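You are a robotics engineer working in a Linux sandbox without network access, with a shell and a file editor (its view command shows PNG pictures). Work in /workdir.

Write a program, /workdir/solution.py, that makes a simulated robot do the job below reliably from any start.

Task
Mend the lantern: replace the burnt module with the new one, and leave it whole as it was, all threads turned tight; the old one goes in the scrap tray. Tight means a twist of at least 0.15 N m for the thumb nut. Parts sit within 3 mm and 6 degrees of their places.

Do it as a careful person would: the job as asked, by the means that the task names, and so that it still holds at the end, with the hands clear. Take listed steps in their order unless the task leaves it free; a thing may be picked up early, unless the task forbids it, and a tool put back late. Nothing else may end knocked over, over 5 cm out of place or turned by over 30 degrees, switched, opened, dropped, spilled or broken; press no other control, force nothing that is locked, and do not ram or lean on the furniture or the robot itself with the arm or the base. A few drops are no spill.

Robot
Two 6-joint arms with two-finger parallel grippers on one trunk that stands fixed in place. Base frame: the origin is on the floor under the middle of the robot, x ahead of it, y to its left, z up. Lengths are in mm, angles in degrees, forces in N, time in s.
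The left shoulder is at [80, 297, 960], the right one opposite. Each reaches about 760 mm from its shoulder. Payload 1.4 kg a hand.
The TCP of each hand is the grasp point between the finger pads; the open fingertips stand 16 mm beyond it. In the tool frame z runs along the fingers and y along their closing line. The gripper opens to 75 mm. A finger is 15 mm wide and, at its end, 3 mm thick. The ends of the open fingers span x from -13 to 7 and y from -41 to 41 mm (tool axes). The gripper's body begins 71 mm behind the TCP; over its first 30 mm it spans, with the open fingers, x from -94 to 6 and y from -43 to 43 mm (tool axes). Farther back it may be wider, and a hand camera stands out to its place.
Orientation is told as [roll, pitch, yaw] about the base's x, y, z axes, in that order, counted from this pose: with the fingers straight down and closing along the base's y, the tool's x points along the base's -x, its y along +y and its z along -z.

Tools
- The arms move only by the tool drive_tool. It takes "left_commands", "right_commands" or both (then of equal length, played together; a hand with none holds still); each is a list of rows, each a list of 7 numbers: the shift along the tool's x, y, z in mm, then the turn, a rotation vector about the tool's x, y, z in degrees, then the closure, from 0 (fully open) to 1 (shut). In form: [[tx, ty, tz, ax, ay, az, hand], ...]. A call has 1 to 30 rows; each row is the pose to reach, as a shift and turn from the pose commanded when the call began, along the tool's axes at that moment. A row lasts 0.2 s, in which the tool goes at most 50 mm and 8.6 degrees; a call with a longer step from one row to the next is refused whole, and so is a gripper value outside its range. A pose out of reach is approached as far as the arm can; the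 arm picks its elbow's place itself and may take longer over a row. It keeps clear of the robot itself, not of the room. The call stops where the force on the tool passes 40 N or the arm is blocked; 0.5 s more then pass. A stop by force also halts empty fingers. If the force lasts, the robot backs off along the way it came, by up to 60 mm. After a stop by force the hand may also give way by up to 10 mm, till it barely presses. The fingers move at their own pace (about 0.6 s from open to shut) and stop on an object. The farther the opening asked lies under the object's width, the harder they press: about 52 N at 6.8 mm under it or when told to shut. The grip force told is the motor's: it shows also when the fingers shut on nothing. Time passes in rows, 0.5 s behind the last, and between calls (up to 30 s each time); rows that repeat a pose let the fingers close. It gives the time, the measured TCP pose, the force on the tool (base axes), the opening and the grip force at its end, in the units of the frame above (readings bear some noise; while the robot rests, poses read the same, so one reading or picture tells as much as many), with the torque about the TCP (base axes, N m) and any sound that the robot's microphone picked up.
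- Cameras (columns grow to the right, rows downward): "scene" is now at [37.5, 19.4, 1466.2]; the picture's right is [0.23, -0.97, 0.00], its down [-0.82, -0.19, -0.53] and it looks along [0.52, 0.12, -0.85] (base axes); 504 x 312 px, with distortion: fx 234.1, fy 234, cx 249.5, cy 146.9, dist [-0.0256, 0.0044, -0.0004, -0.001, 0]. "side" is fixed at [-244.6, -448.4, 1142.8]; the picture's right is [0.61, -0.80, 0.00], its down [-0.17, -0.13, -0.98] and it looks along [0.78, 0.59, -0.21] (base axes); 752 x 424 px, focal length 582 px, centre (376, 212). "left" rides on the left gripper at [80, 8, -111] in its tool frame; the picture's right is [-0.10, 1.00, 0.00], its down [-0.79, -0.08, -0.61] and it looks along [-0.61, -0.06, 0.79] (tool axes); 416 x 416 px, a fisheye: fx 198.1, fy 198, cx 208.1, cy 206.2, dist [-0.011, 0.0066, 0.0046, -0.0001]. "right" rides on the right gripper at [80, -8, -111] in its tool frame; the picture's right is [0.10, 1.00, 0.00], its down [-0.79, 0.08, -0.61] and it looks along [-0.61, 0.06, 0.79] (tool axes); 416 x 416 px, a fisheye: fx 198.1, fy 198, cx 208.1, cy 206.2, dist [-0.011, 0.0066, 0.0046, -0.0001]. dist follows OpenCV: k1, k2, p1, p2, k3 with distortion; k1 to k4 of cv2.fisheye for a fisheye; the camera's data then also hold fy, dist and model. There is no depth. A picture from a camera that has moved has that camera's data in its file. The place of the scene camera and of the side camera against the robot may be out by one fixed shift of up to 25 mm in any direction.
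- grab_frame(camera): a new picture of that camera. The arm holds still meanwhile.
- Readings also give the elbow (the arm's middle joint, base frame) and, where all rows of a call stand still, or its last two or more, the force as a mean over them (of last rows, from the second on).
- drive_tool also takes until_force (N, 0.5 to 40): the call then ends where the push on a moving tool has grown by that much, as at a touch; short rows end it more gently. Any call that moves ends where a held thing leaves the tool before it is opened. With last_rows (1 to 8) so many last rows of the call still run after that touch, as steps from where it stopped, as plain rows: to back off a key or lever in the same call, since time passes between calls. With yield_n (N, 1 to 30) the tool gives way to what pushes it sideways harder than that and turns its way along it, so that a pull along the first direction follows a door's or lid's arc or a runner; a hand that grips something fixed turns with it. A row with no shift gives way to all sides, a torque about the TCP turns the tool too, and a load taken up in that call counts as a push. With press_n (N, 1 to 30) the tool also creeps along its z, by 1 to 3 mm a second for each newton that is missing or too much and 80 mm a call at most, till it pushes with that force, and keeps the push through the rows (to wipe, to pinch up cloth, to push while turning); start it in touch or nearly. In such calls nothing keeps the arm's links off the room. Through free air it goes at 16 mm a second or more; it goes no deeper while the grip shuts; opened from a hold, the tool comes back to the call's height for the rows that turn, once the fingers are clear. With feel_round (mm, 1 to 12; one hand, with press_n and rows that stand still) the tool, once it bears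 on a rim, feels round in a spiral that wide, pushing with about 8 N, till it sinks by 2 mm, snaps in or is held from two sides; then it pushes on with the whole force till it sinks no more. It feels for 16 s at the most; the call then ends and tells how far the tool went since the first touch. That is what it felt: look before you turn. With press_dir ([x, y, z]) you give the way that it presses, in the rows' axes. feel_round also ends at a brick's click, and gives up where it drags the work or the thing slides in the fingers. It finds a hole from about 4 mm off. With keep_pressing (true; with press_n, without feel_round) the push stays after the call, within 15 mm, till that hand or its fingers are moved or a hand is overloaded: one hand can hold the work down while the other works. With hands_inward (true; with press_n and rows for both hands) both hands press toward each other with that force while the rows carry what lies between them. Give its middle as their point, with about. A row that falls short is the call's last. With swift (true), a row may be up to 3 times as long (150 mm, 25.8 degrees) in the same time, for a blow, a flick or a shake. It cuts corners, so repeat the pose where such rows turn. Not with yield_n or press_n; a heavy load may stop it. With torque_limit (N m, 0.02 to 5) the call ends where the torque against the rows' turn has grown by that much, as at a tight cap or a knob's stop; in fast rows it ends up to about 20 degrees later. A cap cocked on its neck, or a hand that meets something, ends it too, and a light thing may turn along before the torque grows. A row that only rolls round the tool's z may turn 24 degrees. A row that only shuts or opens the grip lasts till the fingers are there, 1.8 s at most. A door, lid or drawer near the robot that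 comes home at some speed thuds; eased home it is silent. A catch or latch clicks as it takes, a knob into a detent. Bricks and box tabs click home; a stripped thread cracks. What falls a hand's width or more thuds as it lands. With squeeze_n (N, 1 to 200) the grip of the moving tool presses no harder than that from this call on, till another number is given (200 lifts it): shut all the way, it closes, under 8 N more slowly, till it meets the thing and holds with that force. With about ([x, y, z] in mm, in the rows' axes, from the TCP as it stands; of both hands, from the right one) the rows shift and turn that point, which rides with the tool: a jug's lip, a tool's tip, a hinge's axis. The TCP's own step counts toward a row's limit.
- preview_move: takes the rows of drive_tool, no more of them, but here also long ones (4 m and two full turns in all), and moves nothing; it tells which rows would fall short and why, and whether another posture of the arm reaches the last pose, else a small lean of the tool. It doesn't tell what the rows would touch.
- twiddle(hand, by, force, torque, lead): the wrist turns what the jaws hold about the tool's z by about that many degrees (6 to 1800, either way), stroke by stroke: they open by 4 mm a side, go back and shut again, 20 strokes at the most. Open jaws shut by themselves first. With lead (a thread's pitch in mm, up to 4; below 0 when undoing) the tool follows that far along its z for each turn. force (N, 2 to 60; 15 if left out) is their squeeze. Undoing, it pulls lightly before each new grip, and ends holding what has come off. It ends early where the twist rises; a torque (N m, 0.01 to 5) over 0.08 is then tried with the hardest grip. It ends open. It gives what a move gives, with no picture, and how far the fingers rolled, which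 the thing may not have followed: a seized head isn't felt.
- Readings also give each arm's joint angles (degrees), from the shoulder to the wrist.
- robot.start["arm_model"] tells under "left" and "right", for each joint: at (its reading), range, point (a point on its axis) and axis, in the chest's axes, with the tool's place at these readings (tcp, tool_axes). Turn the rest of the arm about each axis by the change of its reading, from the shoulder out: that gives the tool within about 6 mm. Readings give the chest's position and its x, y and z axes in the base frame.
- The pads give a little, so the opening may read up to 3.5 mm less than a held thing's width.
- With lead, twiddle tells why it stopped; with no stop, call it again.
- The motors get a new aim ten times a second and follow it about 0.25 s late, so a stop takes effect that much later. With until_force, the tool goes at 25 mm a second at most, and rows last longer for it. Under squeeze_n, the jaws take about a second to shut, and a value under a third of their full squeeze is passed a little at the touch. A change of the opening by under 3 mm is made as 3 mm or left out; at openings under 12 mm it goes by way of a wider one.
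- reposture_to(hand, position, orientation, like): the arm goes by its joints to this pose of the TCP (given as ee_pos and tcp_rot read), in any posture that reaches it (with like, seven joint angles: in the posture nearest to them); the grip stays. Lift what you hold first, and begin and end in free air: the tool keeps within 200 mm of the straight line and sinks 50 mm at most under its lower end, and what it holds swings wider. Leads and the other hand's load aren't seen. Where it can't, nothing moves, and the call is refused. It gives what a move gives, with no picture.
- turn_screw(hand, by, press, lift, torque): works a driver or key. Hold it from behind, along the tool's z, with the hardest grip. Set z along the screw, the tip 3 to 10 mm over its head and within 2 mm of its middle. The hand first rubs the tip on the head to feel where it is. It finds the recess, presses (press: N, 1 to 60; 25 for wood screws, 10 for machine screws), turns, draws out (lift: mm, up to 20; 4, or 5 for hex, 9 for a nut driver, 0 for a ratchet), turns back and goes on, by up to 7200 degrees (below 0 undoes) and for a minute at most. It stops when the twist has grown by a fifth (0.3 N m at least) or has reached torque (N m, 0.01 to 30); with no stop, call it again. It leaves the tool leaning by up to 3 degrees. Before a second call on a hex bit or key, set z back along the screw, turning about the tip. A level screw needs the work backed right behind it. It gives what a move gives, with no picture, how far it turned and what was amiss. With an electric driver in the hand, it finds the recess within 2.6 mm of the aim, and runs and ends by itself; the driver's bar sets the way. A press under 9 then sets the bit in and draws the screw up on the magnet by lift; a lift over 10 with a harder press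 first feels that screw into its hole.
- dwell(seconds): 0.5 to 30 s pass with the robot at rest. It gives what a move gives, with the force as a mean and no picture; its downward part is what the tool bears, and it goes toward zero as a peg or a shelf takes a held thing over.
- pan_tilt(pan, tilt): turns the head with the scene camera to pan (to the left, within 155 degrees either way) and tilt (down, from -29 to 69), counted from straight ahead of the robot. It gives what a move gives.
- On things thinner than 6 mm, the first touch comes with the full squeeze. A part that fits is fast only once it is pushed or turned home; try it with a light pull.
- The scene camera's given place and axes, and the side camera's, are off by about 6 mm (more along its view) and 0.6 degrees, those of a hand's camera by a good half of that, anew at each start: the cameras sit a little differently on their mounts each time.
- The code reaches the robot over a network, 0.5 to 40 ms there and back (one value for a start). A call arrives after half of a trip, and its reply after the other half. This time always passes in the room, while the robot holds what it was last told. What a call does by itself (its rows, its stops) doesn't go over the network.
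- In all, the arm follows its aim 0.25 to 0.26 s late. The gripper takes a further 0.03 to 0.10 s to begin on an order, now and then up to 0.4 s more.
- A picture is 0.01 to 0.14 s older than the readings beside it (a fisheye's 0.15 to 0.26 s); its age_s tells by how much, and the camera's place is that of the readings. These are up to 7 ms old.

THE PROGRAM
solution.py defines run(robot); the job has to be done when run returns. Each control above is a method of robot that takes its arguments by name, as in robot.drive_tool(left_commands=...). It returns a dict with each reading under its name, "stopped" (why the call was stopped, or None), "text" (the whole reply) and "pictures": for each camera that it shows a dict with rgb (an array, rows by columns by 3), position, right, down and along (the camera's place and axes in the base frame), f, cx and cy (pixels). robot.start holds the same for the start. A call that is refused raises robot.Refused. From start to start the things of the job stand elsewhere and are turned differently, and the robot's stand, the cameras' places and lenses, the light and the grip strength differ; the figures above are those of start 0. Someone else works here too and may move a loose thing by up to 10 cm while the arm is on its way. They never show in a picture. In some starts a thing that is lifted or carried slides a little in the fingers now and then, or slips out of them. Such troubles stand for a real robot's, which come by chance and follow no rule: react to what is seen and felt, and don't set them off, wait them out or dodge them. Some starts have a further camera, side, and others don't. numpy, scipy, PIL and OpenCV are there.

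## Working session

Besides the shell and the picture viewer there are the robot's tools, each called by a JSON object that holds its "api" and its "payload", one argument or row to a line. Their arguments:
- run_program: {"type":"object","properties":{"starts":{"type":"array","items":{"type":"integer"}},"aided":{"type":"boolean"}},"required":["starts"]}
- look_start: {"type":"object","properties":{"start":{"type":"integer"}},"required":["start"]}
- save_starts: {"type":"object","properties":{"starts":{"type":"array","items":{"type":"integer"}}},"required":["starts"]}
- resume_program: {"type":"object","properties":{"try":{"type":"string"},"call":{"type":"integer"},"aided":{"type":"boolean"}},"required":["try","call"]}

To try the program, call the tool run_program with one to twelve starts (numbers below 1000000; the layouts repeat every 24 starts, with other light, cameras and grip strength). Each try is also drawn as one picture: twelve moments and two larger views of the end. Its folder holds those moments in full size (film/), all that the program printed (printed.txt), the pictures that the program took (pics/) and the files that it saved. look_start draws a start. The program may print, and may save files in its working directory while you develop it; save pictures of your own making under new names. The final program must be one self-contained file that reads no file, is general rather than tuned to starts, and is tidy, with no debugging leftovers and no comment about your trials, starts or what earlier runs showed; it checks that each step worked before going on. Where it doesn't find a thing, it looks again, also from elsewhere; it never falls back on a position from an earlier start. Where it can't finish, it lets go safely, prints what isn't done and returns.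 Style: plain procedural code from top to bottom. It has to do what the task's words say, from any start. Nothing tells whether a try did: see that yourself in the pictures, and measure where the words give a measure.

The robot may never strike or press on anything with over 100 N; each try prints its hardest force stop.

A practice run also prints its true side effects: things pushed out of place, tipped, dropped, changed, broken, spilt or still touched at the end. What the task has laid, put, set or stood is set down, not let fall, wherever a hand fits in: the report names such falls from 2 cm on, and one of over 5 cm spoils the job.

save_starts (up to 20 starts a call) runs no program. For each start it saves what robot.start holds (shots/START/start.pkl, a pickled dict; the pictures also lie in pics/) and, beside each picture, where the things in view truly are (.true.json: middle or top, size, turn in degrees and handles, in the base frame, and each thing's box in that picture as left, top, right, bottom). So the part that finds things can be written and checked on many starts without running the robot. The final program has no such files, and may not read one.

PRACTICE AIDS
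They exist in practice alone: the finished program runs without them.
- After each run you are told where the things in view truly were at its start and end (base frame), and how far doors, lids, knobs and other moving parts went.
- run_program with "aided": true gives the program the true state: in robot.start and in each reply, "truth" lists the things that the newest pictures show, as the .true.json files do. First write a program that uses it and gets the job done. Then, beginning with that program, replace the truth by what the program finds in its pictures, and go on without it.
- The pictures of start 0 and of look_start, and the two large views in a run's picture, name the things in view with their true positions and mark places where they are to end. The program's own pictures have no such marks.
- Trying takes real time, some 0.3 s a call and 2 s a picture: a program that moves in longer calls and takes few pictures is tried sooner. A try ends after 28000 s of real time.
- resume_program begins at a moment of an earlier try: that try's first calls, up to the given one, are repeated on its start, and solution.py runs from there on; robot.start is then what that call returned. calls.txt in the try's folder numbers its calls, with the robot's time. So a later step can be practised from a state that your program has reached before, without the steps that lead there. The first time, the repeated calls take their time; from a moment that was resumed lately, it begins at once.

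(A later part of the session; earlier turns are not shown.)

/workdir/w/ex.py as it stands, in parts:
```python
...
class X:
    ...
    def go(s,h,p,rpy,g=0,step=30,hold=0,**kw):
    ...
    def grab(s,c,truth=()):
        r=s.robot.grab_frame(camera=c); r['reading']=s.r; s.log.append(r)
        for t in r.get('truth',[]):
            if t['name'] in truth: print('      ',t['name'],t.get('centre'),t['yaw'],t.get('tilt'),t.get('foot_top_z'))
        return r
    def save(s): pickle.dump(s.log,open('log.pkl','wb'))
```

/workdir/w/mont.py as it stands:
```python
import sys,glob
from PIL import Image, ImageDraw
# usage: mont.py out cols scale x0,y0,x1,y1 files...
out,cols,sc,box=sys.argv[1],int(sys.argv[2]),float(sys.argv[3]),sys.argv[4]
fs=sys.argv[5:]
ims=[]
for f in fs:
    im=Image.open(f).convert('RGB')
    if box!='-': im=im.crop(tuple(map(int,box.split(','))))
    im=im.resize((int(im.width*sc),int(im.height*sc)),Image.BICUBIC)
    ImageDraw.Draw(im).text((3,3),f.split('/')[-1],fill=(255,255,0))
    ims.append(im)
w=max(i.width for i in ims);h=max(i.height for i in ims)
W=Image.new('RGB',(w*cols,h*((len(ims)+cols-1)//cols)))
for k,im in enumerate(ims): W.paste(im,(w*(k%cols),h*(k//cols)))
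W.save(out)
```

{"api": "run_program", "payload": {
  "starts": [0],
  "aided": true
}}

```text
start 0: the program ran to its end; ended at 234 s after 53 calls; force stops 0; side effects: ln hood is still touched; ln nut0 is still touched; picture: runs/004_start0/film.png
truly, at the start (base frame, mm): lantern base middle [429.0, 232.0, 804.0], turned -31.0 degrees; new module middle [556.0, 151.0, 760.0], turned 125.0 degrees; cone reflector middle [429.0, 232.0, 811.0], turned -31.0 degrees; lantern globe middle [429.0, 232.0, 818.0], turned -31.0 degrees; lantern hood middle [429.0, 232.0, 860.0], turned -31.0 degrees; thumb nut middle [389.0, 256.0, 863.0], turned -31.0 degrees; thumb nut middle [469.0, 207.0, 863.0], turned -31.0 degrees; burnt module middle [429.0, 232.0, 812.0], turned -31.0 degrees; scrap tray top [544.0, 12.0, 744.0], turned -176.0 degrees; scrap tray middle [544.0, 12.0, 753.0], turned -176.0 degrees
truly, at the end (base frame, mm): lantern base middle [428.0, 234.0, 804.0], turned -29.0 degrees; new module middle [556.0, 151.0, 760.0], turned 125.0 degrees; cone reflector middle [427.0, 234.0, 811.0], turned -29.0 degrees; lantern globe middle [428.0, 235.0, 818.0], turned -30.0 degrees; lantern hood middle [428.0, 234.0, 860.0], turned -30.0 degrees; thumb nut middle [387.0, 257.0, 864.0], turned 66.0 degrees; thumb nut middle [469.0, 211.0, 863.0], turned -29.0 degrees; burnt module middle [427.0, 234.0, 812.0], turned -29.0 degrees; scrap tray top [544.0, 12.0, 744.0], turned -176.0 degrees; scrap tray middle [544.0, 12.0, 753.0], turned -176.0 degrees; round lens middle [435.0, 620.0, 745.0], turned -90.0 degrees; wide reflector middle [525.0, 610.0, 751.0], turned -90.0 degrees; leaflet middle [779.0, 130.0, 873.0], turned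 -105.0 degrees; torch bezel middle [615.0, 590.0, 750.0], turned -90.0 degrees
 -0.5  -0.06]
37 GO t 27.7 None p [389.5, 256.7, 898.8] [0.5, 0.2, 0.0] F [2.3, 0.1, 0.4] T [0.05, 0.0, -0.01] o 75.0 0.0 
        qc [ 6.73 24.75 92.66 62.61 90.    6.74] lag [-0.07 -0.35  0.26 -0.09 -0.5  -0.06]
38 GO t 29.2 None p [389.3, 256.7, 898.8] [0.5, 0.3, 0.0] F [1.0, 0.5, -0.2] T [0.03, -0.03, -0.03] o 41.0 0.0 
40 GO t 29.9 None p [391.6, 256.8, 882.4] [0.4, -0.7, 0.0] F [-0.4, 0.2, 0.8] T [0.03, 0.08, 0.02] o 41.0 0.1 
       lantern base [429.0, 232.0, 804.0] -31.0 0 [740.0, 868.0]
       thumb nut [389.0, 256.0, 863.0] -31.0 0 [856.0, 871.0]
       thumb nut [469.0, 207.0, 863.0] -31.0 0 [856.0, 871.0]
43 GO t 32.5 None p [390.1, 255.7, 879.2] [-0.1, -0.4, 0.0] F [-0.1, -0.1, 1.4] T [-0.14, -0.05, -0.02] o 22.1 31.3 
       lantern base [429.0, 232.0, 804.0] -32.0 0 [740.0, 868.0]
       thumb nut [389.0, 256.0, 863.0] -32.0 0 [856.0, 871.0]
       thumb nut [469.0, 207.0, 863.0] -32.0 0 [856.0, 871.0]
45 twiddle 64.7s t 100.1 None p [393.1, 261.9, 873.1] [-0.7, -0.8, 83.8] F [-0.8, 0.8, 2.0] T [-0.02, 0.05, 0.0] o 75.0 0.1 ['fingers rolled: -93.0', 'strokes: 5']
       lantern base [428.0, 232.0, 804.0] -31.0 0 [740.0, 868.0]
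       thumb nut [388.0, 256.0, 864.0] 61.0 0 [856.0, 871.0]
       thumb nut [469.0, 208.0, 863.0] -31.0 0 [856.0, 871.0]
47 twiddle 65.5s t 132.3 the arm has no room for the strokes p [388.7, 260.3, 873.2] [0.4, 0.5, 118.0] F [3.8, -0.9, 1.6] T [-0.01, 0.26, -0.02] o 22.9 31.2 ['fingers rolled: -3.0', 'strokes: 3', 'stopped: the arm has no room for the strokes']
       lantern base [428.0, 233.0, 804.0] -30.0 0 [740.0, 868.0]
       thumb nut [387.0, 256.0, 864.0] 64.0 0 [856.0, 871.0]
       thumb nut [469.0, 210.0, 863.0] -30.0 0 [856.0, 871.0]
49 twiddle 100.7s t 198.5 None p [388.5, 258.5, 875.4] [1.4, 1.6, 118.0] F [-1.1, 0.2, 1.4] T [-0.06, 0.07, -0.05] o 75.0 0.1 ['fingers rolled: -3.0', 'strokes: 3']
       lantern base [428.0, 234.0, 804.0] -29.0 0 [740.0, 868.0]
       thumb nut [387.0, 257.0, 864.0] 65.0 0 [856.0, 871.0]
       thumb nut [469.0, 211.0, 863.0] -29.0 0 [856.0, 871.0]
51 twiddle 74.0s t 234.2 the arm has no room for the strokes p [389.0, 259.1, 872.8] [1.0, 1.3, 118.2] F [0.4, 0.1, -0.7] T [-0.03, 0.07, 0.03] o 22.9 30.9 ['fingers rolled: -3.0', 'strokes: 3', 'stopped: the arm has no room for the strokes']
       lantern base [428.0, 234.0, 804.0] -29.0 0 [740.0, 868.0]
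       thumb nut [387.0, 257.0, 864.0] 66.0 0 [856.0, 871.0]
       thumb nut [469.0, 211.0, 863.0] -29.0 0 [856.0, 871.0]
```

```bash
cd /workdir; head -76 runs/004_start0/printed.txt | cut -c1-150 | awk 'NR%2==1{printf "%s %s %s %s ", $1,$7,$8,$9} NR%2==0{print}'; ls runs/004_start0/pics | grep png
```

```text
1 [384.8, 255.8, 902.7]         qc [ 6.73 24.75 92.66 62.61 90.    6.74] lag [-0.37  0.75 -0.54 -0.49 -0.6  -0.56]
2 [386.0, 255.7, 902.1]         qc [ 6.71 24.96 92.35 62.7  90.    6.72] lag [-0.29  0.66 -0.55 -0.4  -0.6  -0.58]
3 [388.4, 255.5, 902.5]         qc [ 6.69 25.17 92.04 62.8  90.    6.7 ] lag [-0.31  0.67 -0.36 -0.3  -0.6  -0.6 ]
4 [388.5, 255.4, 902.3]         qc [ 6.67 25.39 91.72 62.9  90.    6.68] lag [-0.43  0.79 -0.68 -0.2  -0.6  -0.62]
5 [390.0, 255.3, 901.8]         qc [ 6.66 25.6  91.41 63.   90.    6.66] lag [-0.34  0.7  -0.59 -0.1  -0.6  -0.64]
6 [392.9, 255.1, 901.0]         qc [ 6.62 26.03 90.78 63.2  90.    6.63] lag [-0.38  0.53 -0.52  0.   -0.6  -0.67]
7 [395.2, 255.1, 901.4]         qc [ 6.59 26.46 90.14 63.41 90.    6.6 ] lag [-0.41  0.66 -0.66  0.21 -0.6  -0.6 ]
8 [396.3, 255.2, 901.5]         qc [ 6.62 26.03 90.78 63.2  90.    6.63] lag [-0.38  0.23  0.08  0.1  -0.6  -0.57]
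9 [395.6, 255.2, 901.1]         qc [ 6.66 25.6  91.41 63.   90.    6.66] lag [-0.34 -0.2   0.61 -0.1  -0.6  -0.54]
10 [392.1, 255.6, 899.1]         qc [ 6.69 25.17 92.04 62.8  90.    6.7 ] lag [-0.31 -0.53  0.64 -0.3  -0.6  -0.5 ]
11 [388.3, 256.2, 896.7]         qc [ 6.73 24.75 92.66 62.61 90.    6.74] lag [-0.27 -0.95  0.46 -0.39 -0.6  -0.46]
12 [386.8, 256.3, 897.5]         qc [ 6.76 24.32 93.28 62.42 90.    6.77] lag [-0.24 -0.88  0.58 -0.58 -0.6  -0.43]
13 [386.7, 256.3, 897.4]         qc [ 6.73 24.75 92.66 62.61 90.    6.74] lag [-0.27 -0.45  0.06 -0.49 -0.6  -0.46]
14 [386.8, 256.3, 897.5]         qc [ 6.58 24.72 92.69 62.6  90.    6.58] lag [-0.42 -0.48  0.09 -0.5  -0.6  -0.62]
15 [387.3, 256.7, 897.3]         qc [ 6.43 24.7  92.73 62.58 90.    6.43] lag [-0.47 -0.5   0.03 -0.32 -0.6  -0.67]
16 [387.3, 257.7, 897.4]         qc [ 6.27 24.67 92.76 62.57 90.    6.28] lag [-0.43 -0.53  0.06 -0.33 -0.6  -0.62]
17 [387.6, 259.0, 897.4]         qc [ 6.12 24.65 92.8  62.56 90.    6.13] lag [-0.48 -0.55  0.1  -0.34 -0.6  -0.67]
18 [387.7, 260.9, 897.6]         qc [ 5.82 24.6  92.86 62.54 90.    5.82] lag [-0.38 -0.6   0.16 -0.36 -0.6  -0.68]
19 [387.8, 263.2, 897.7]         qc [ 5.51 24.56 92.92 62.52 90.    5.52] lag [-0.39 -0.64  0.22 -0.38 -0.6  -0.68]
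20 [387.9, 262.4, 897.4]         qc [ 5.82 24.6  92.86 62.54 90.    5.82] lag [-0.18 -0.6   0.16 -0.36 -0.6  -0.38]
21 [387.8, 261.5, 897.6]         qc [ 6.12 24.65 92.8  62.56 90.    6.13] lag [-0.08 -0.55  0.1  -0.34 -0.6  -0.07]
22 [387.6, 260.9, 897.5]         qc [ 6.43 24.7  92.73 62.58 90.    6.43] lag [ 0.13 -0.5   0.03 -0.32 -0.6   0.13]
23 [387.3, 258.6, 897.7]         qc [ 6.73 24.75 92.66 62.61 90.    6.74] lag [ 0.03 -0.45 -0.04 -0.39 -0.6   0.14]
24 [387.0, 256.4, 897.6]         qc [ 7.03 24.8  92.58 62.63 90.    7.04] lag [ 0.03 -0.4  -0.12 -0.27 -0.6   0.24]
25 [387.0, 256.8, 897.7]         qc [ 6.73 24.75 92.66 62.61 90.    6.74] lag [-0.17 -0.45 -0.04 -0.29 -0.6  -0.06]
26 [387.1, 256.9, 897.7]         qc [ 6.73 24.69 92.5  62.82 90.    6.74] lag [-0.17 -0.51 -0.2  -0.18 -0.6  -0.06]
27 [387.2, 257.0, 897.7]         qc [ 6.73 24.64 92.34 63.03 90.    6.74] lag [-0.17 -0.56 -0.26  0.03 -0.6  -0.06]
28 [387.1, 257.0, 897.8]         qc [ 6.73 24.59 92.18 63.24 90.    6.74] lag [-0.07 -0.61 -0.42  0.24 -0.6  -0.06]
29 [387.0, 257.0, 898.5]         qc [ 6.73 24.54 92.02 63.45 90.    6.74] lag [-0.07 -0.66 -0.48  0.35 -0.6  -0.06]
30 [387.0, 257.5, 899.4]         qc [ 6.73 24.45 91.69 63.87 90.    6.74] lag [-0.07 -0.75 -0.61  0.47 -0.6  -0.06]
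31 [387.4, 256.9, 901.5]         qc [ 6.73 24.35 91.36 64.3  90.    6.74] lag [-0.17 -0.85 -0.54  0.4  -0.6  -0.06]
32 [387.9, 256.9, 901.5]         qc [ 6.73 24.45 91.69 63.87 90.    6.74] lag [-0.17 -0.65 -0.21  0.07 -0.6  -0.06]
33 [388.1, 256.6, 901.4]         qc [ 6.73 24.54 92.02 63.45 90.    6.74] lag [-0.17 -0.66  0.12 -0.25 -0.6  -0.06]
34 [389.1, 256.4, 900.7]         qc [ 6.73 24.64 92.34 63.03 90.    6.74] lag [-0.17 -0.56  0.44 -0.37 -0.6  -0.06]
35 [389.2, 256.9, 899.6]         qc [ 6.73 24.75 92.66 62.61 90.    6.74] lag [-0.07 -0.45  0.46 -0.49 -0.6  -0.06]
36 [389.7, 256.8, 898.6]         qc [ 6.73 24.85 92.97 62.19 90.    6.74] lag [-0.07 -0.35  0.57 -0.51 -0.5  -0.06]
37 [389.5, 256.7, 898.8]         qc [ 6.73 24.75 92.66 62.61 90.    6.74] lag [-0.07 -0.35  0.26 -0.09 -0.5  -0.06]
38 [389.3, 256.7, 898.8] 40 GO t 29.9 None p [391.6, 256.8, 882.4] [0.4, -0.7, 0.0] F [-0.4, 0.2, 0.8] T [0.03, 0.08, 0.02] o 41.0 0.1 
000_left.png
000_right.png
000_scene.png
000_side.png
044_left.png
046_left.png
047_side.png
050_left.png
053_left.png
056_left.png
059_left.png
062_left.png
063_side.png
```

```bash
cd /workdir; P=runs/004_start0/pics; python3 w/mont.py w/a.png 3 2.5 120,110,300,290 $P/046_left.png $P/050_left.png $P/053_left.png; python3 w/mont.py w/b.png 2 4.2 200,170,360,340 $P/047_side.png $P/063_side.png; python3 -c "
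from PIL import Image
a=Image.open('w/a.png');b=Image.open('w/b.png');W=Image.new('RGB',(a.width,a.height+b.height));W.paste(a,(0,0));W.paste(b,(0,a.height));W.save('w/a.png')"; python3 -c "
import pickle
L=pickle.load(open('runs/004_start0/log.pkl','rb'))
for i in (44,46): print(L[i]['left_joint angles'],[ (k,v) for k,v in L[i].items() if 'allow' in k])"
```

```text
[-0.6, 18.0, 0.0, 108.5, 52.7, 90.7, 83.1] []
[-0.2, 12.9, 0.0, 115.3, 51.9, 89.3, 117.8] []
```

View /workdir/w/a.png

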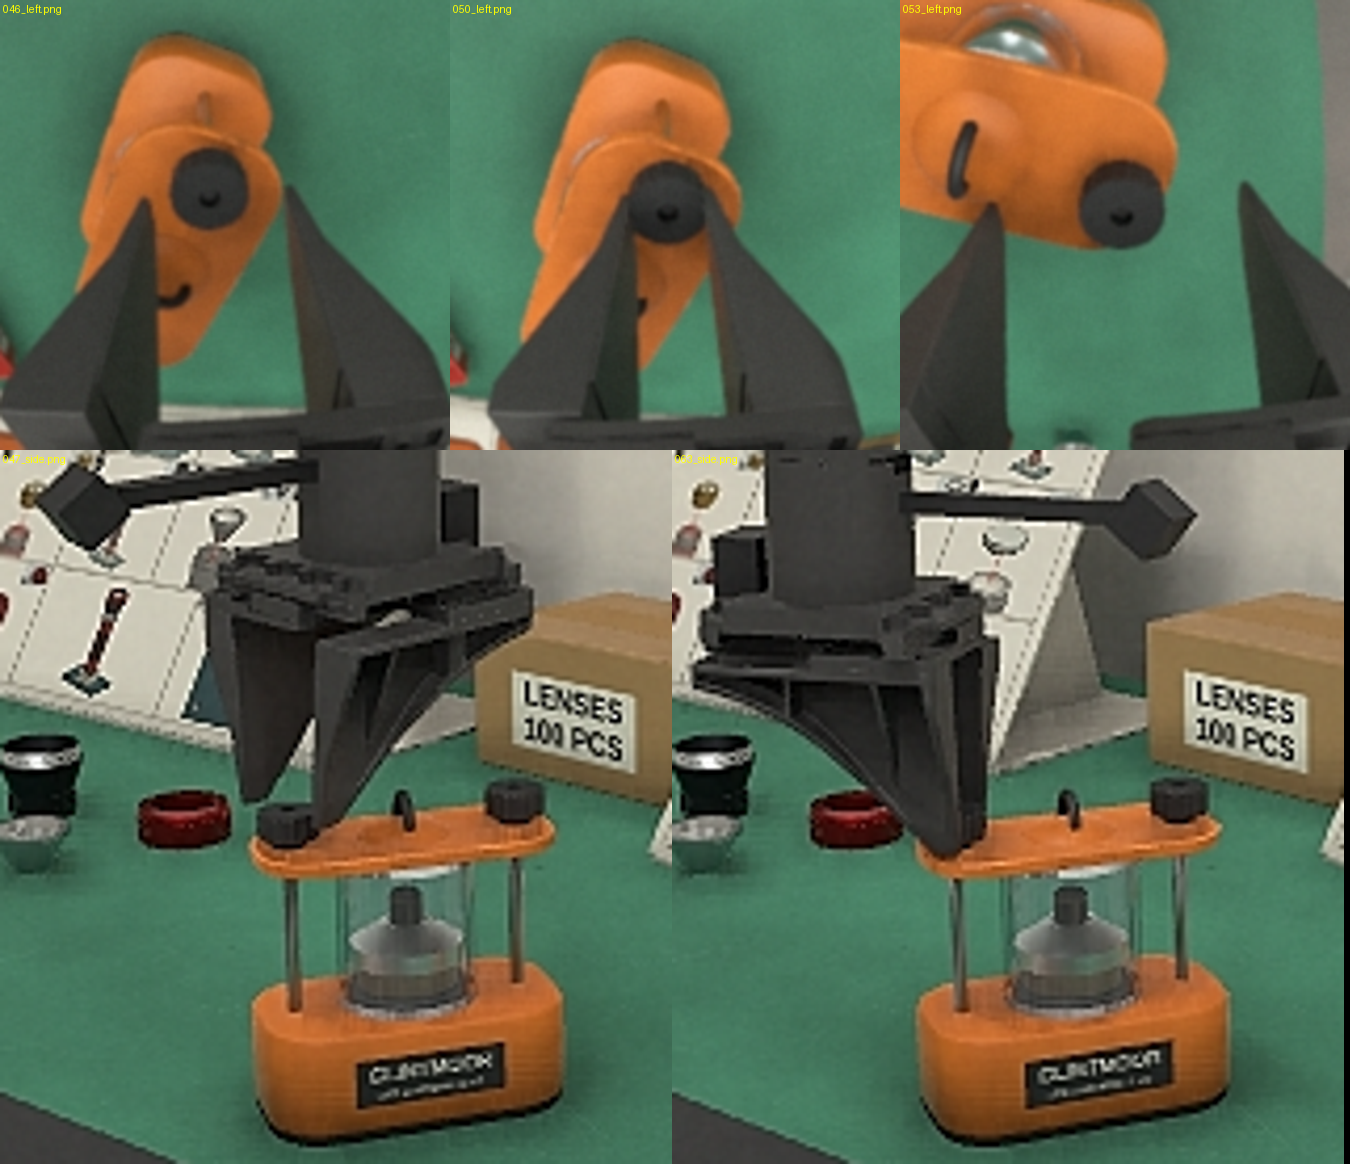

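```bash
cd /workdir; cat > solution.py <<'E'
import sys; sys.path.insert(0,'/workdir/w')
from ex import *
def run(robot):
    x=X(robot); h='left'; m=x.model[h]
    tr=[t for t in robot.start['truth'] if t['name']=='lantern base'][0]
    c=np.array(tr['centre']); c[2]=0
    x.go(h,c+[-30,0,960],[0,0,0]); x.grab(h)
    for yaw in [-100,-70,-40,-10,20,50,80,100,80,50,20,-10,-40,-70,-100]:
        x.go(h,c+[0,0,905],[0,0,yaw]); x.grab(h)
    x.go(h,c+[0,0,940],[0,0,0])
    for d in [(-60,0,940),(-60,80,920),(-60,-80,920),(0,-100,920),(40,-60,910),(40,60,910),(-100,0,910),(-110,0,850),(-110,0,800),(-110,0,850),(-100,0,930)]:
        x.go(h,c+d,[0,0,0]); x.grab(h)
    for d,rpy in [((-90,0,900),(0,-30,0)),((-100,-20,850),(0,-40,15)),((-100,-20,830),(0,-25,15)),((-100,0,930),(0,0,0))]:
        x.go(h,c+d,rpy); x.grab(h)
    x.go(h,c+[-50,130,930],[0,0,0])
    for g in [0,0.3,0.5,0.68,0.84,1]:
        x.go(h,c+[-50,130,830],[0,0,0],g,hold=4); x.grab(h)
    x.save()
E
```

```text
(no output)
```

{"api": "run_program", "payload": {
  "starts": [0,18],
  "aided": true
}}

```text
start 0: the program ran to its end; ended at 60 s after 76 calls; force stops 0; side effects: none; picture: runs/005_start0/film.png
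truly, at the start (base frame, mm): lantern base middle [429.0, 232.0, 804.0], turned -31.0 degrees; new module middle [556.0, 151.0, 760.0], turned 125.0 degrees; cone reflector middle [429.0, 232.0, 811.0], turned -31.0 degrees; lantern globe middle [429.0, 232.0, 818.0], turned -31.0 degrees; lantern hood middle [429.0, 232.0, 860.0], turned -31.0 degrees; thumb nut middle [389.0, 256.0, 863.0], turned -31.0 degrees; thumb nut middle [469.0, 207.0, 863.0], turned -31.0 degrees; burnt module middle [429.0, 232.0, 812.0], turned -31.0 degrees; scrap tray top [544.0, 12.0, 744.0], turned -176.0 degrees; scrap tray middle [544.0, 12.0, 753.0], turned -176.0 degrees
truly, at the end (base frame, mm): lantern base middle [429.0, 232.0, 804.0], turned -31.0 degrees; new module middle [556.0, 151.0, 760.0], turned 125.0 degrees; cone reflector middle [429.0, 232.0, 811.0], turned -31.0 degrees; lantern globe middle [429.0, 232.0, 818.0], turned -31.0 degrees; lantern hood middle [429.0, 232.0, 860.0], turned -31.0 degrees; thumb nut middle [389.0, 256.0, 863.0], turned -31.0 degrees; thumb nut middle [469.0, 207.0, 863.0], turned -31.0 degrees; burnt module middle [429.0, 232.0, 812.0], turned -31.0 degrees; scrap tray top [544.0, 12.0, 744.0], turned -176.0 degrees; round lens middle [435.0, 620.0, 745.0], turned -90.0 degrees; wide reflector middle [525.0, 610.0, 751.0], turned -90.0 degrees; torch bezel middle [615.0, 590.0, 750.0], turned -90.0 degrees; scrap tray middle [544.0, 12.0, 753.0], turned -176.0 degrees; torch head middle [595.0, 690.0, 761.0], turned -90.0 degrees
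 -0.12] o 75.0 0.0 
34 GO t 30.4 None p [369.9, 233.8, 937.1] [0.1, 0.5, -0.2] F [6.9, 0.3, 0.7] T [-0.01, 0.07, -0.06] o 75.0 0.2 
36 GO t 31.5 None p [369.5, 311.2, 918.7] [0.2, 0.4, 0.3] F [2.5, 0.5, 1.2] T [0.0, 0.04, 0.06] o 75.0 0.1 
38 GO t 33.4 None p [370.1, 153.6, 921.7] [-0.3, -0.5, -0.1] F [-6.4, 2.1, -2.1] T [-0.04, -0.1, -0.01] o 75.0 0.1 
40 GO t 34.5 None p [428.2, 130.2, 922.0] [-0.3, -0.5, 0.0] F [-7.7, 2.7, -1.9] T [-0.02, -0.09, 0.03] o 75.0 0.0 
42 GO t 35.4 None p [468.7, 170.3, 912.6] [-0.2, -0.7, 0.2] F [-8.8, 2.8, -2.3] T [0.03, 0.0, 0.04] o 75.0 0.0 
44 GO t 36.8 None p [468.4, 290.8, 904.7] [0.2, 1.0, 0.2] F [6.1, -0.1, 1.1] T [0.06, 0.05, 0.03] o 75.0 0.1 
46 GO t 38.5 None p [329.9, 234.2, 909.5] [0.2, 0.7, -0.2] F [3.6, -1.2, 0.9] T [0.01, 0.06, -0.03] o 75.0 0.0 
48 GO t 39.6 None p [321.1, 232.5, 854.8] [-0.1, -0.6, -0.2] F [0.1, 0.1, 2.1] T [0.05, 0.06, -0.05] o 75.0 0.1 
50 GO t 40.6 None p [321.1, 234.1, 810.6] [0.6, -0.5, 0.1] F [-1.6, -0.2, 7.9] T [0.27, -0.51, -0.02] o 75.0 0.0 
52 GO t 41.5 None p [316.3, 235.3, 846.4] [0.8, 0.5, 0.1] F [0.5, -0.4, -3.0] T [0.03, -0.06, 0.02] o 75.0 0.1 
54 GO t 42.6 None p [327.3, 234.0, 924.1] [0.9, 0.7, 0.2] F [-0.1, 0.2, -1.8] T [0.07, -0.03, 0.08] o 75.0 0.1 
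56 GO t 44.2 None p [339.2, 231.4, 900.5] [0.1, -29.3, -0.3] F [3.2, -0.3, 0.9] T [-0.01, 0.09, -0.06] o 75.0 0.1 
58 GO t 45.3 None p [329.9, 210.8, 853.2] [-0.5, -40.0, 14.9] F [-1.1, 2.1, 1.5] T [-0.02, 0.04, -0.08] o 75.0 0.0 
60 GO t 46.5 None p [328.5, 212.1, 830.3] [-0.1, -25.4, 15.3] F [-3.1, -0.3, -0.6] T [0.02, -0.08, 0.03] o 75.0 0.1 
62 GO t 48.0 None p [327.6, 232.2, 930.0] [0.3, -0.2, 0.3] F [-5.0, 0.8, -2.0] T [0.07, -0.05, 0.05] o 75.0 0.0 
64 GO t 49.5 None p [377.7, 362.3, 930.9] [0.8, -0.1, 0.4] F [-4.4, -0.9, -1.7] T [0.07, -0.02, 0.03] o 75.0 0.1 
65 GO t 51.6 None p [380.8, 363.2, 835.7] [0.8, -0.3, 0.3] F [-0.1, -0.4, 1.0] T [0.06, 0.04, 0.01] o 75.0 0.0 
67 GO t 53.4 None p [379.7, 362.4, 834.1] [0.8, -0.3, 0.1] F [1.2, -0.2, 0.1] T [0.01, 0.04, 0.02] o 53.0 0.1 
69 GO t 55.1 None p [379.5, 362.8, 834.0] [0.8, -0.2, 0.2] F [-1.2, 0.4, 0.5] T [0.05, 0.04, 0.01] o 38.1 0.2 
71 GO t 56.9 None p [379.5, 362.6, 833.9] [0.8, -0.2, 0.2] F [-1.3, -0.7, 0.0] T [0.04, 0.02, 0.03] o 24.0 0.1 
73 GO t 58.4 None p [379.4, 362.8, 833.8] [0.8, -0.2, 0.2] F [-1.2, 0.1, 0.9] T [0.03, 0.01, 0.03] o 12.0 0.0 
75 GO t 60.1 None p [379.5, 362.5, 833.8] [0.8, -0.2, 0.1] F [-0.7, -0.6, 1.5] T [0.06, 0.01, 0.01] o 0.0 39.6

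start 18: the program ran to its end; ended at 60 s after 76 calls; force stops 0; side effects: none; picture: runs/005_start18/film.png
truly, at the start (base frame, mm): lantern base middle [391.0, 258.0, 804.0], turned -58.0 degrees; new module middle [383.0, 56.0, 760.0], turned 104.0 degrees; cone reflector middle [391.0, 258.0, 811.0], turned -58.0 degrees; lantern globe middle [391.0, 258.0, 818.0], turned -58.0 degrees; lantern hood middle [391.0, 258.0, 860.0], turned -58.0 degrees; thumb nut middle [366.0, 298.0, 863.0], turned -58.0 degrees; thumb nut middle [416.0, 218.0, 863.0], turned -58.0 degrees; burnt module middle [391.0, 258.0, 812.0], turned -58.0 degrees; scrap tray top [505.0, 48.0, 744.0], turned -142.0 degrees; round lens middle [285.0, 520.0, 745.0], turned -90.0 degrees; wide reflector middle [375.0, 510.0, 751.0], turned -90.0 degrees; torch bezel middle [465.0, 490.0, 750.0], turned -90.0 degrees; scrap tray middle [505.0, 48.0, 753.0], turned -142.0 degrees; torch head middle [445.0, 590.0, 761.0], turned -90.0 degrees
truly, at the end (base frame, mm): lantern base middle [390.0, 258.0, 804.0], turned -58.0 degrees; new module middle [383.0, 56.0, 760.0], turned 104.0 degrees; cone reflector middle [391.0, 258.0, 811.0], turned -58.0 degrees; lantern globe middle [390.0, 258.0, 818.0], turned -58.0 degrees; lantern hood middle [390.0, 258.0, 860.0], turned -58.0 degrees; thumb nut middle [365.0, 298.0, 863.0], turned -60.0 degrees; thumb nut middle [415.0, 218.0, 863.0], turned -58.0 degrees; burnt module middle [391.0, 258.0, 812.0], turned -58.0 degrees; scrap tray top [505.0, 48.0, 744.0], turned -142.0 degrees; wide reflector middle [375.0, 510.0, 751.0], turned -90.0 degrees; round lens middle [285.0, 520.0, 745.0], turned -90.0 degrees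; torch bezel middle [465.0, 490.0, 750.0], turned -90.0 degrees; torch head middle [445.0, 590.0, 761.0], turned -90.0 degrees; scrap tray middle [505.0, 48.0, 753.0], turned -142.0 degrees; lens carton middle [740.0, 380.0, 785.0], turned -93.0 degrees
 o 74.9 0.1 
34 GO t 30.1 None p [332.9, 259.5, 940.5] [-0.1, 0.4, -0.3] F [3.0, 0.3, 1.6] T [0.02, 0.09, -0.04] o 74.9 0.0 
36 GO t 31.3 None p [333.2, 337.6, 925.3] [0.3, -0.6, 0.0] F [3.2, -0.7, 1.5] T [0.02, 0.08, 0.0] o 74.9 0.0 
38 GO t 33.1 None p [330.0, 180.6, 920.7] [-0.3, -0.2, -0.2] F [-2.8, 2.6, -2.1] T [-0.08, 0.01, -0.02] o 74.9 0.0 
40 GO t 34.2 None p [390.4, 158.0, 921.2] [-0.4, -0.4, -0.2] F [-5.3, 2.6, -0.5] T [-0.08, -0.02, -0.02] o 74.9 0.2 
42 GO t 35.2 None p [430.0, 194.9, 912.3] [-0.3, -0.5, 0.3] F [-8.2, 0.8, -1.4] T [-0.03, -0.03, 0.04] o 74.9 0.0 
44 GO t 36.5 None p [431.1, 316.2, 905.9] [0.1, 0.7, 0.3] F [3.7, -0.6, -0.9] T [-0.02, 0.01, 0.07] o 74.9 0.1 
46 GO t 38.2 None p [293.1, 257.6, 911.0] [0.0, 0.4, -0.1] F [4.3, 0.0, 1.0] T [0.01, 0.03, -0.08] o 74.9 0.1 
48 GO t 39.4 None p [284.8, 257.8, 854.0] [-0.2, -0.6, -0.1] F [0.7, 0.8, 1.1] T [-0.01, 0.03, -0.04] o 74.9 0.2 
50 GO t 40.3 None p [293.2, 262.9, 819.4] [2.0, -2.8, 0.6] F [-5.1, -0.1, 17.7] T [0.62, -1.0, 0.23] o 74.9 0.0 
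52 GO t 41.2 None p [279.1, 259.7, 846.0] [0.8, 0.4, 0.6] F [-0.7, 0.2, -1.9] T [0.04, -0.05, 0.0] o 74.9 0.1 
54 GO t 42.4 None p [289.0, 259.8, 925.7] [0.8, 0.7, 0.5] F [-0.6, -1.9, -3.0] T [0.07, -0.04, 0.04] o 74.9 0.1 
56 GO t 43.9 None p [301.8, 258.4, 901.0] [-0.4, -29.7, 0.0] F [2.7, -0.3, 1.4] T [-0.05, 0.09, -0.05] o 74.9 0.1 
58 GO t 45.0 None p [294.0, 237.6, 854.2] [-0.6, -40.1, 15.1] F [0.1, 2.3, 1.5] T [0.01, 0.07, -0.04] o 74.9 0.0 
60 GO t 46.1 None p [288.9, 236.7, 830.0] [0.0, -25.4, 15.2] F [-2.1, -0.9, -0.4] T [-0.03, -0.07, 0.06] o 74.9 0.0 
62 GO t 47.7 None p [288.9, 257.8, 927.9] [0.2, -0.4, 0.2] F [-3.0, -0.7, -1.3] T [-0.01, -0.04, 0.03] o 74.9 0.0 
64 GO t 49.2 None p [339.0, 388.1, 929.1] [0.5, -0.5, 0.2] F [-4.0, -2.0, -1.9] T [0.12, -0.02, 0.09] o 74.9 0.1 
65 GO t 51.3 None p [343.0, 388.8, 833.2] [0.5, -0.5, 0.1] F [-0.7, -0.6, 1.0] T [0.03, 0.01, 0.02] o 74.9 0.1 
67 GO t 53.0 None p [343.2, 388.8, 833.0] [0.5, -0.6, 0.1] F [1.0, -0.3, 1.0] T [0.05, 0.04, -0.02] o 53.0 0.0 
69 GO t 54.8 None p [342.8, 388.7, 832.8] [0.5, -0.5, 0.1] F [0.2, 0.1, 0.5] T [0.08, 0.02, 0.01] o 38.0 0.0 
71 GO t 56.5 None p [342.7, 388.8, 832.7] [0.5, -0.5, 0.1] F [0.4, 0.3, 1.3] T [0.06, 0.02, -0.01] o 23.9 0.1 
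73 GO t 58.2 None p [342.6, 388.7, 832.7] [0.5, -0.5, 0.1] F [0.3, 0.4, 0.6] T [0.05, 0.03, -0.01] o 12.0 0.1 
75 GO t 59.9 None p [342.5, 388.6, 832.5] [0.5, -0.5, 0.1] F [-0.9, 1.5, 1.1] T [0.07, 0.04, -0.03] o 0.0 41.5
```

```bash
cd /workdir; cat > w/dump.py <<'E'
import pickle,sys
from PIL import Image
def pic(run,i):
    L=pickle.load(open(f'runs/{run}/log.pkl','rb'))
    return list(L[i]['pictures'].values())[0]
if __name__=='__main__':
    for i in sys.argv[2:]: Image.fromarray(pic(sys.argv[1],int(i))['rgb']).save(f'w/p{i}.png')
E
python3 w/dump.py 005_start0 48 56 58 60 65 75; python3 w/mont.py w/a.png 3 2.4 90,90,330,310 w/p48.png w/p56.png w/p58.png w/p60.png w/p65.png w/p75.png
```

```text
(no output)
```

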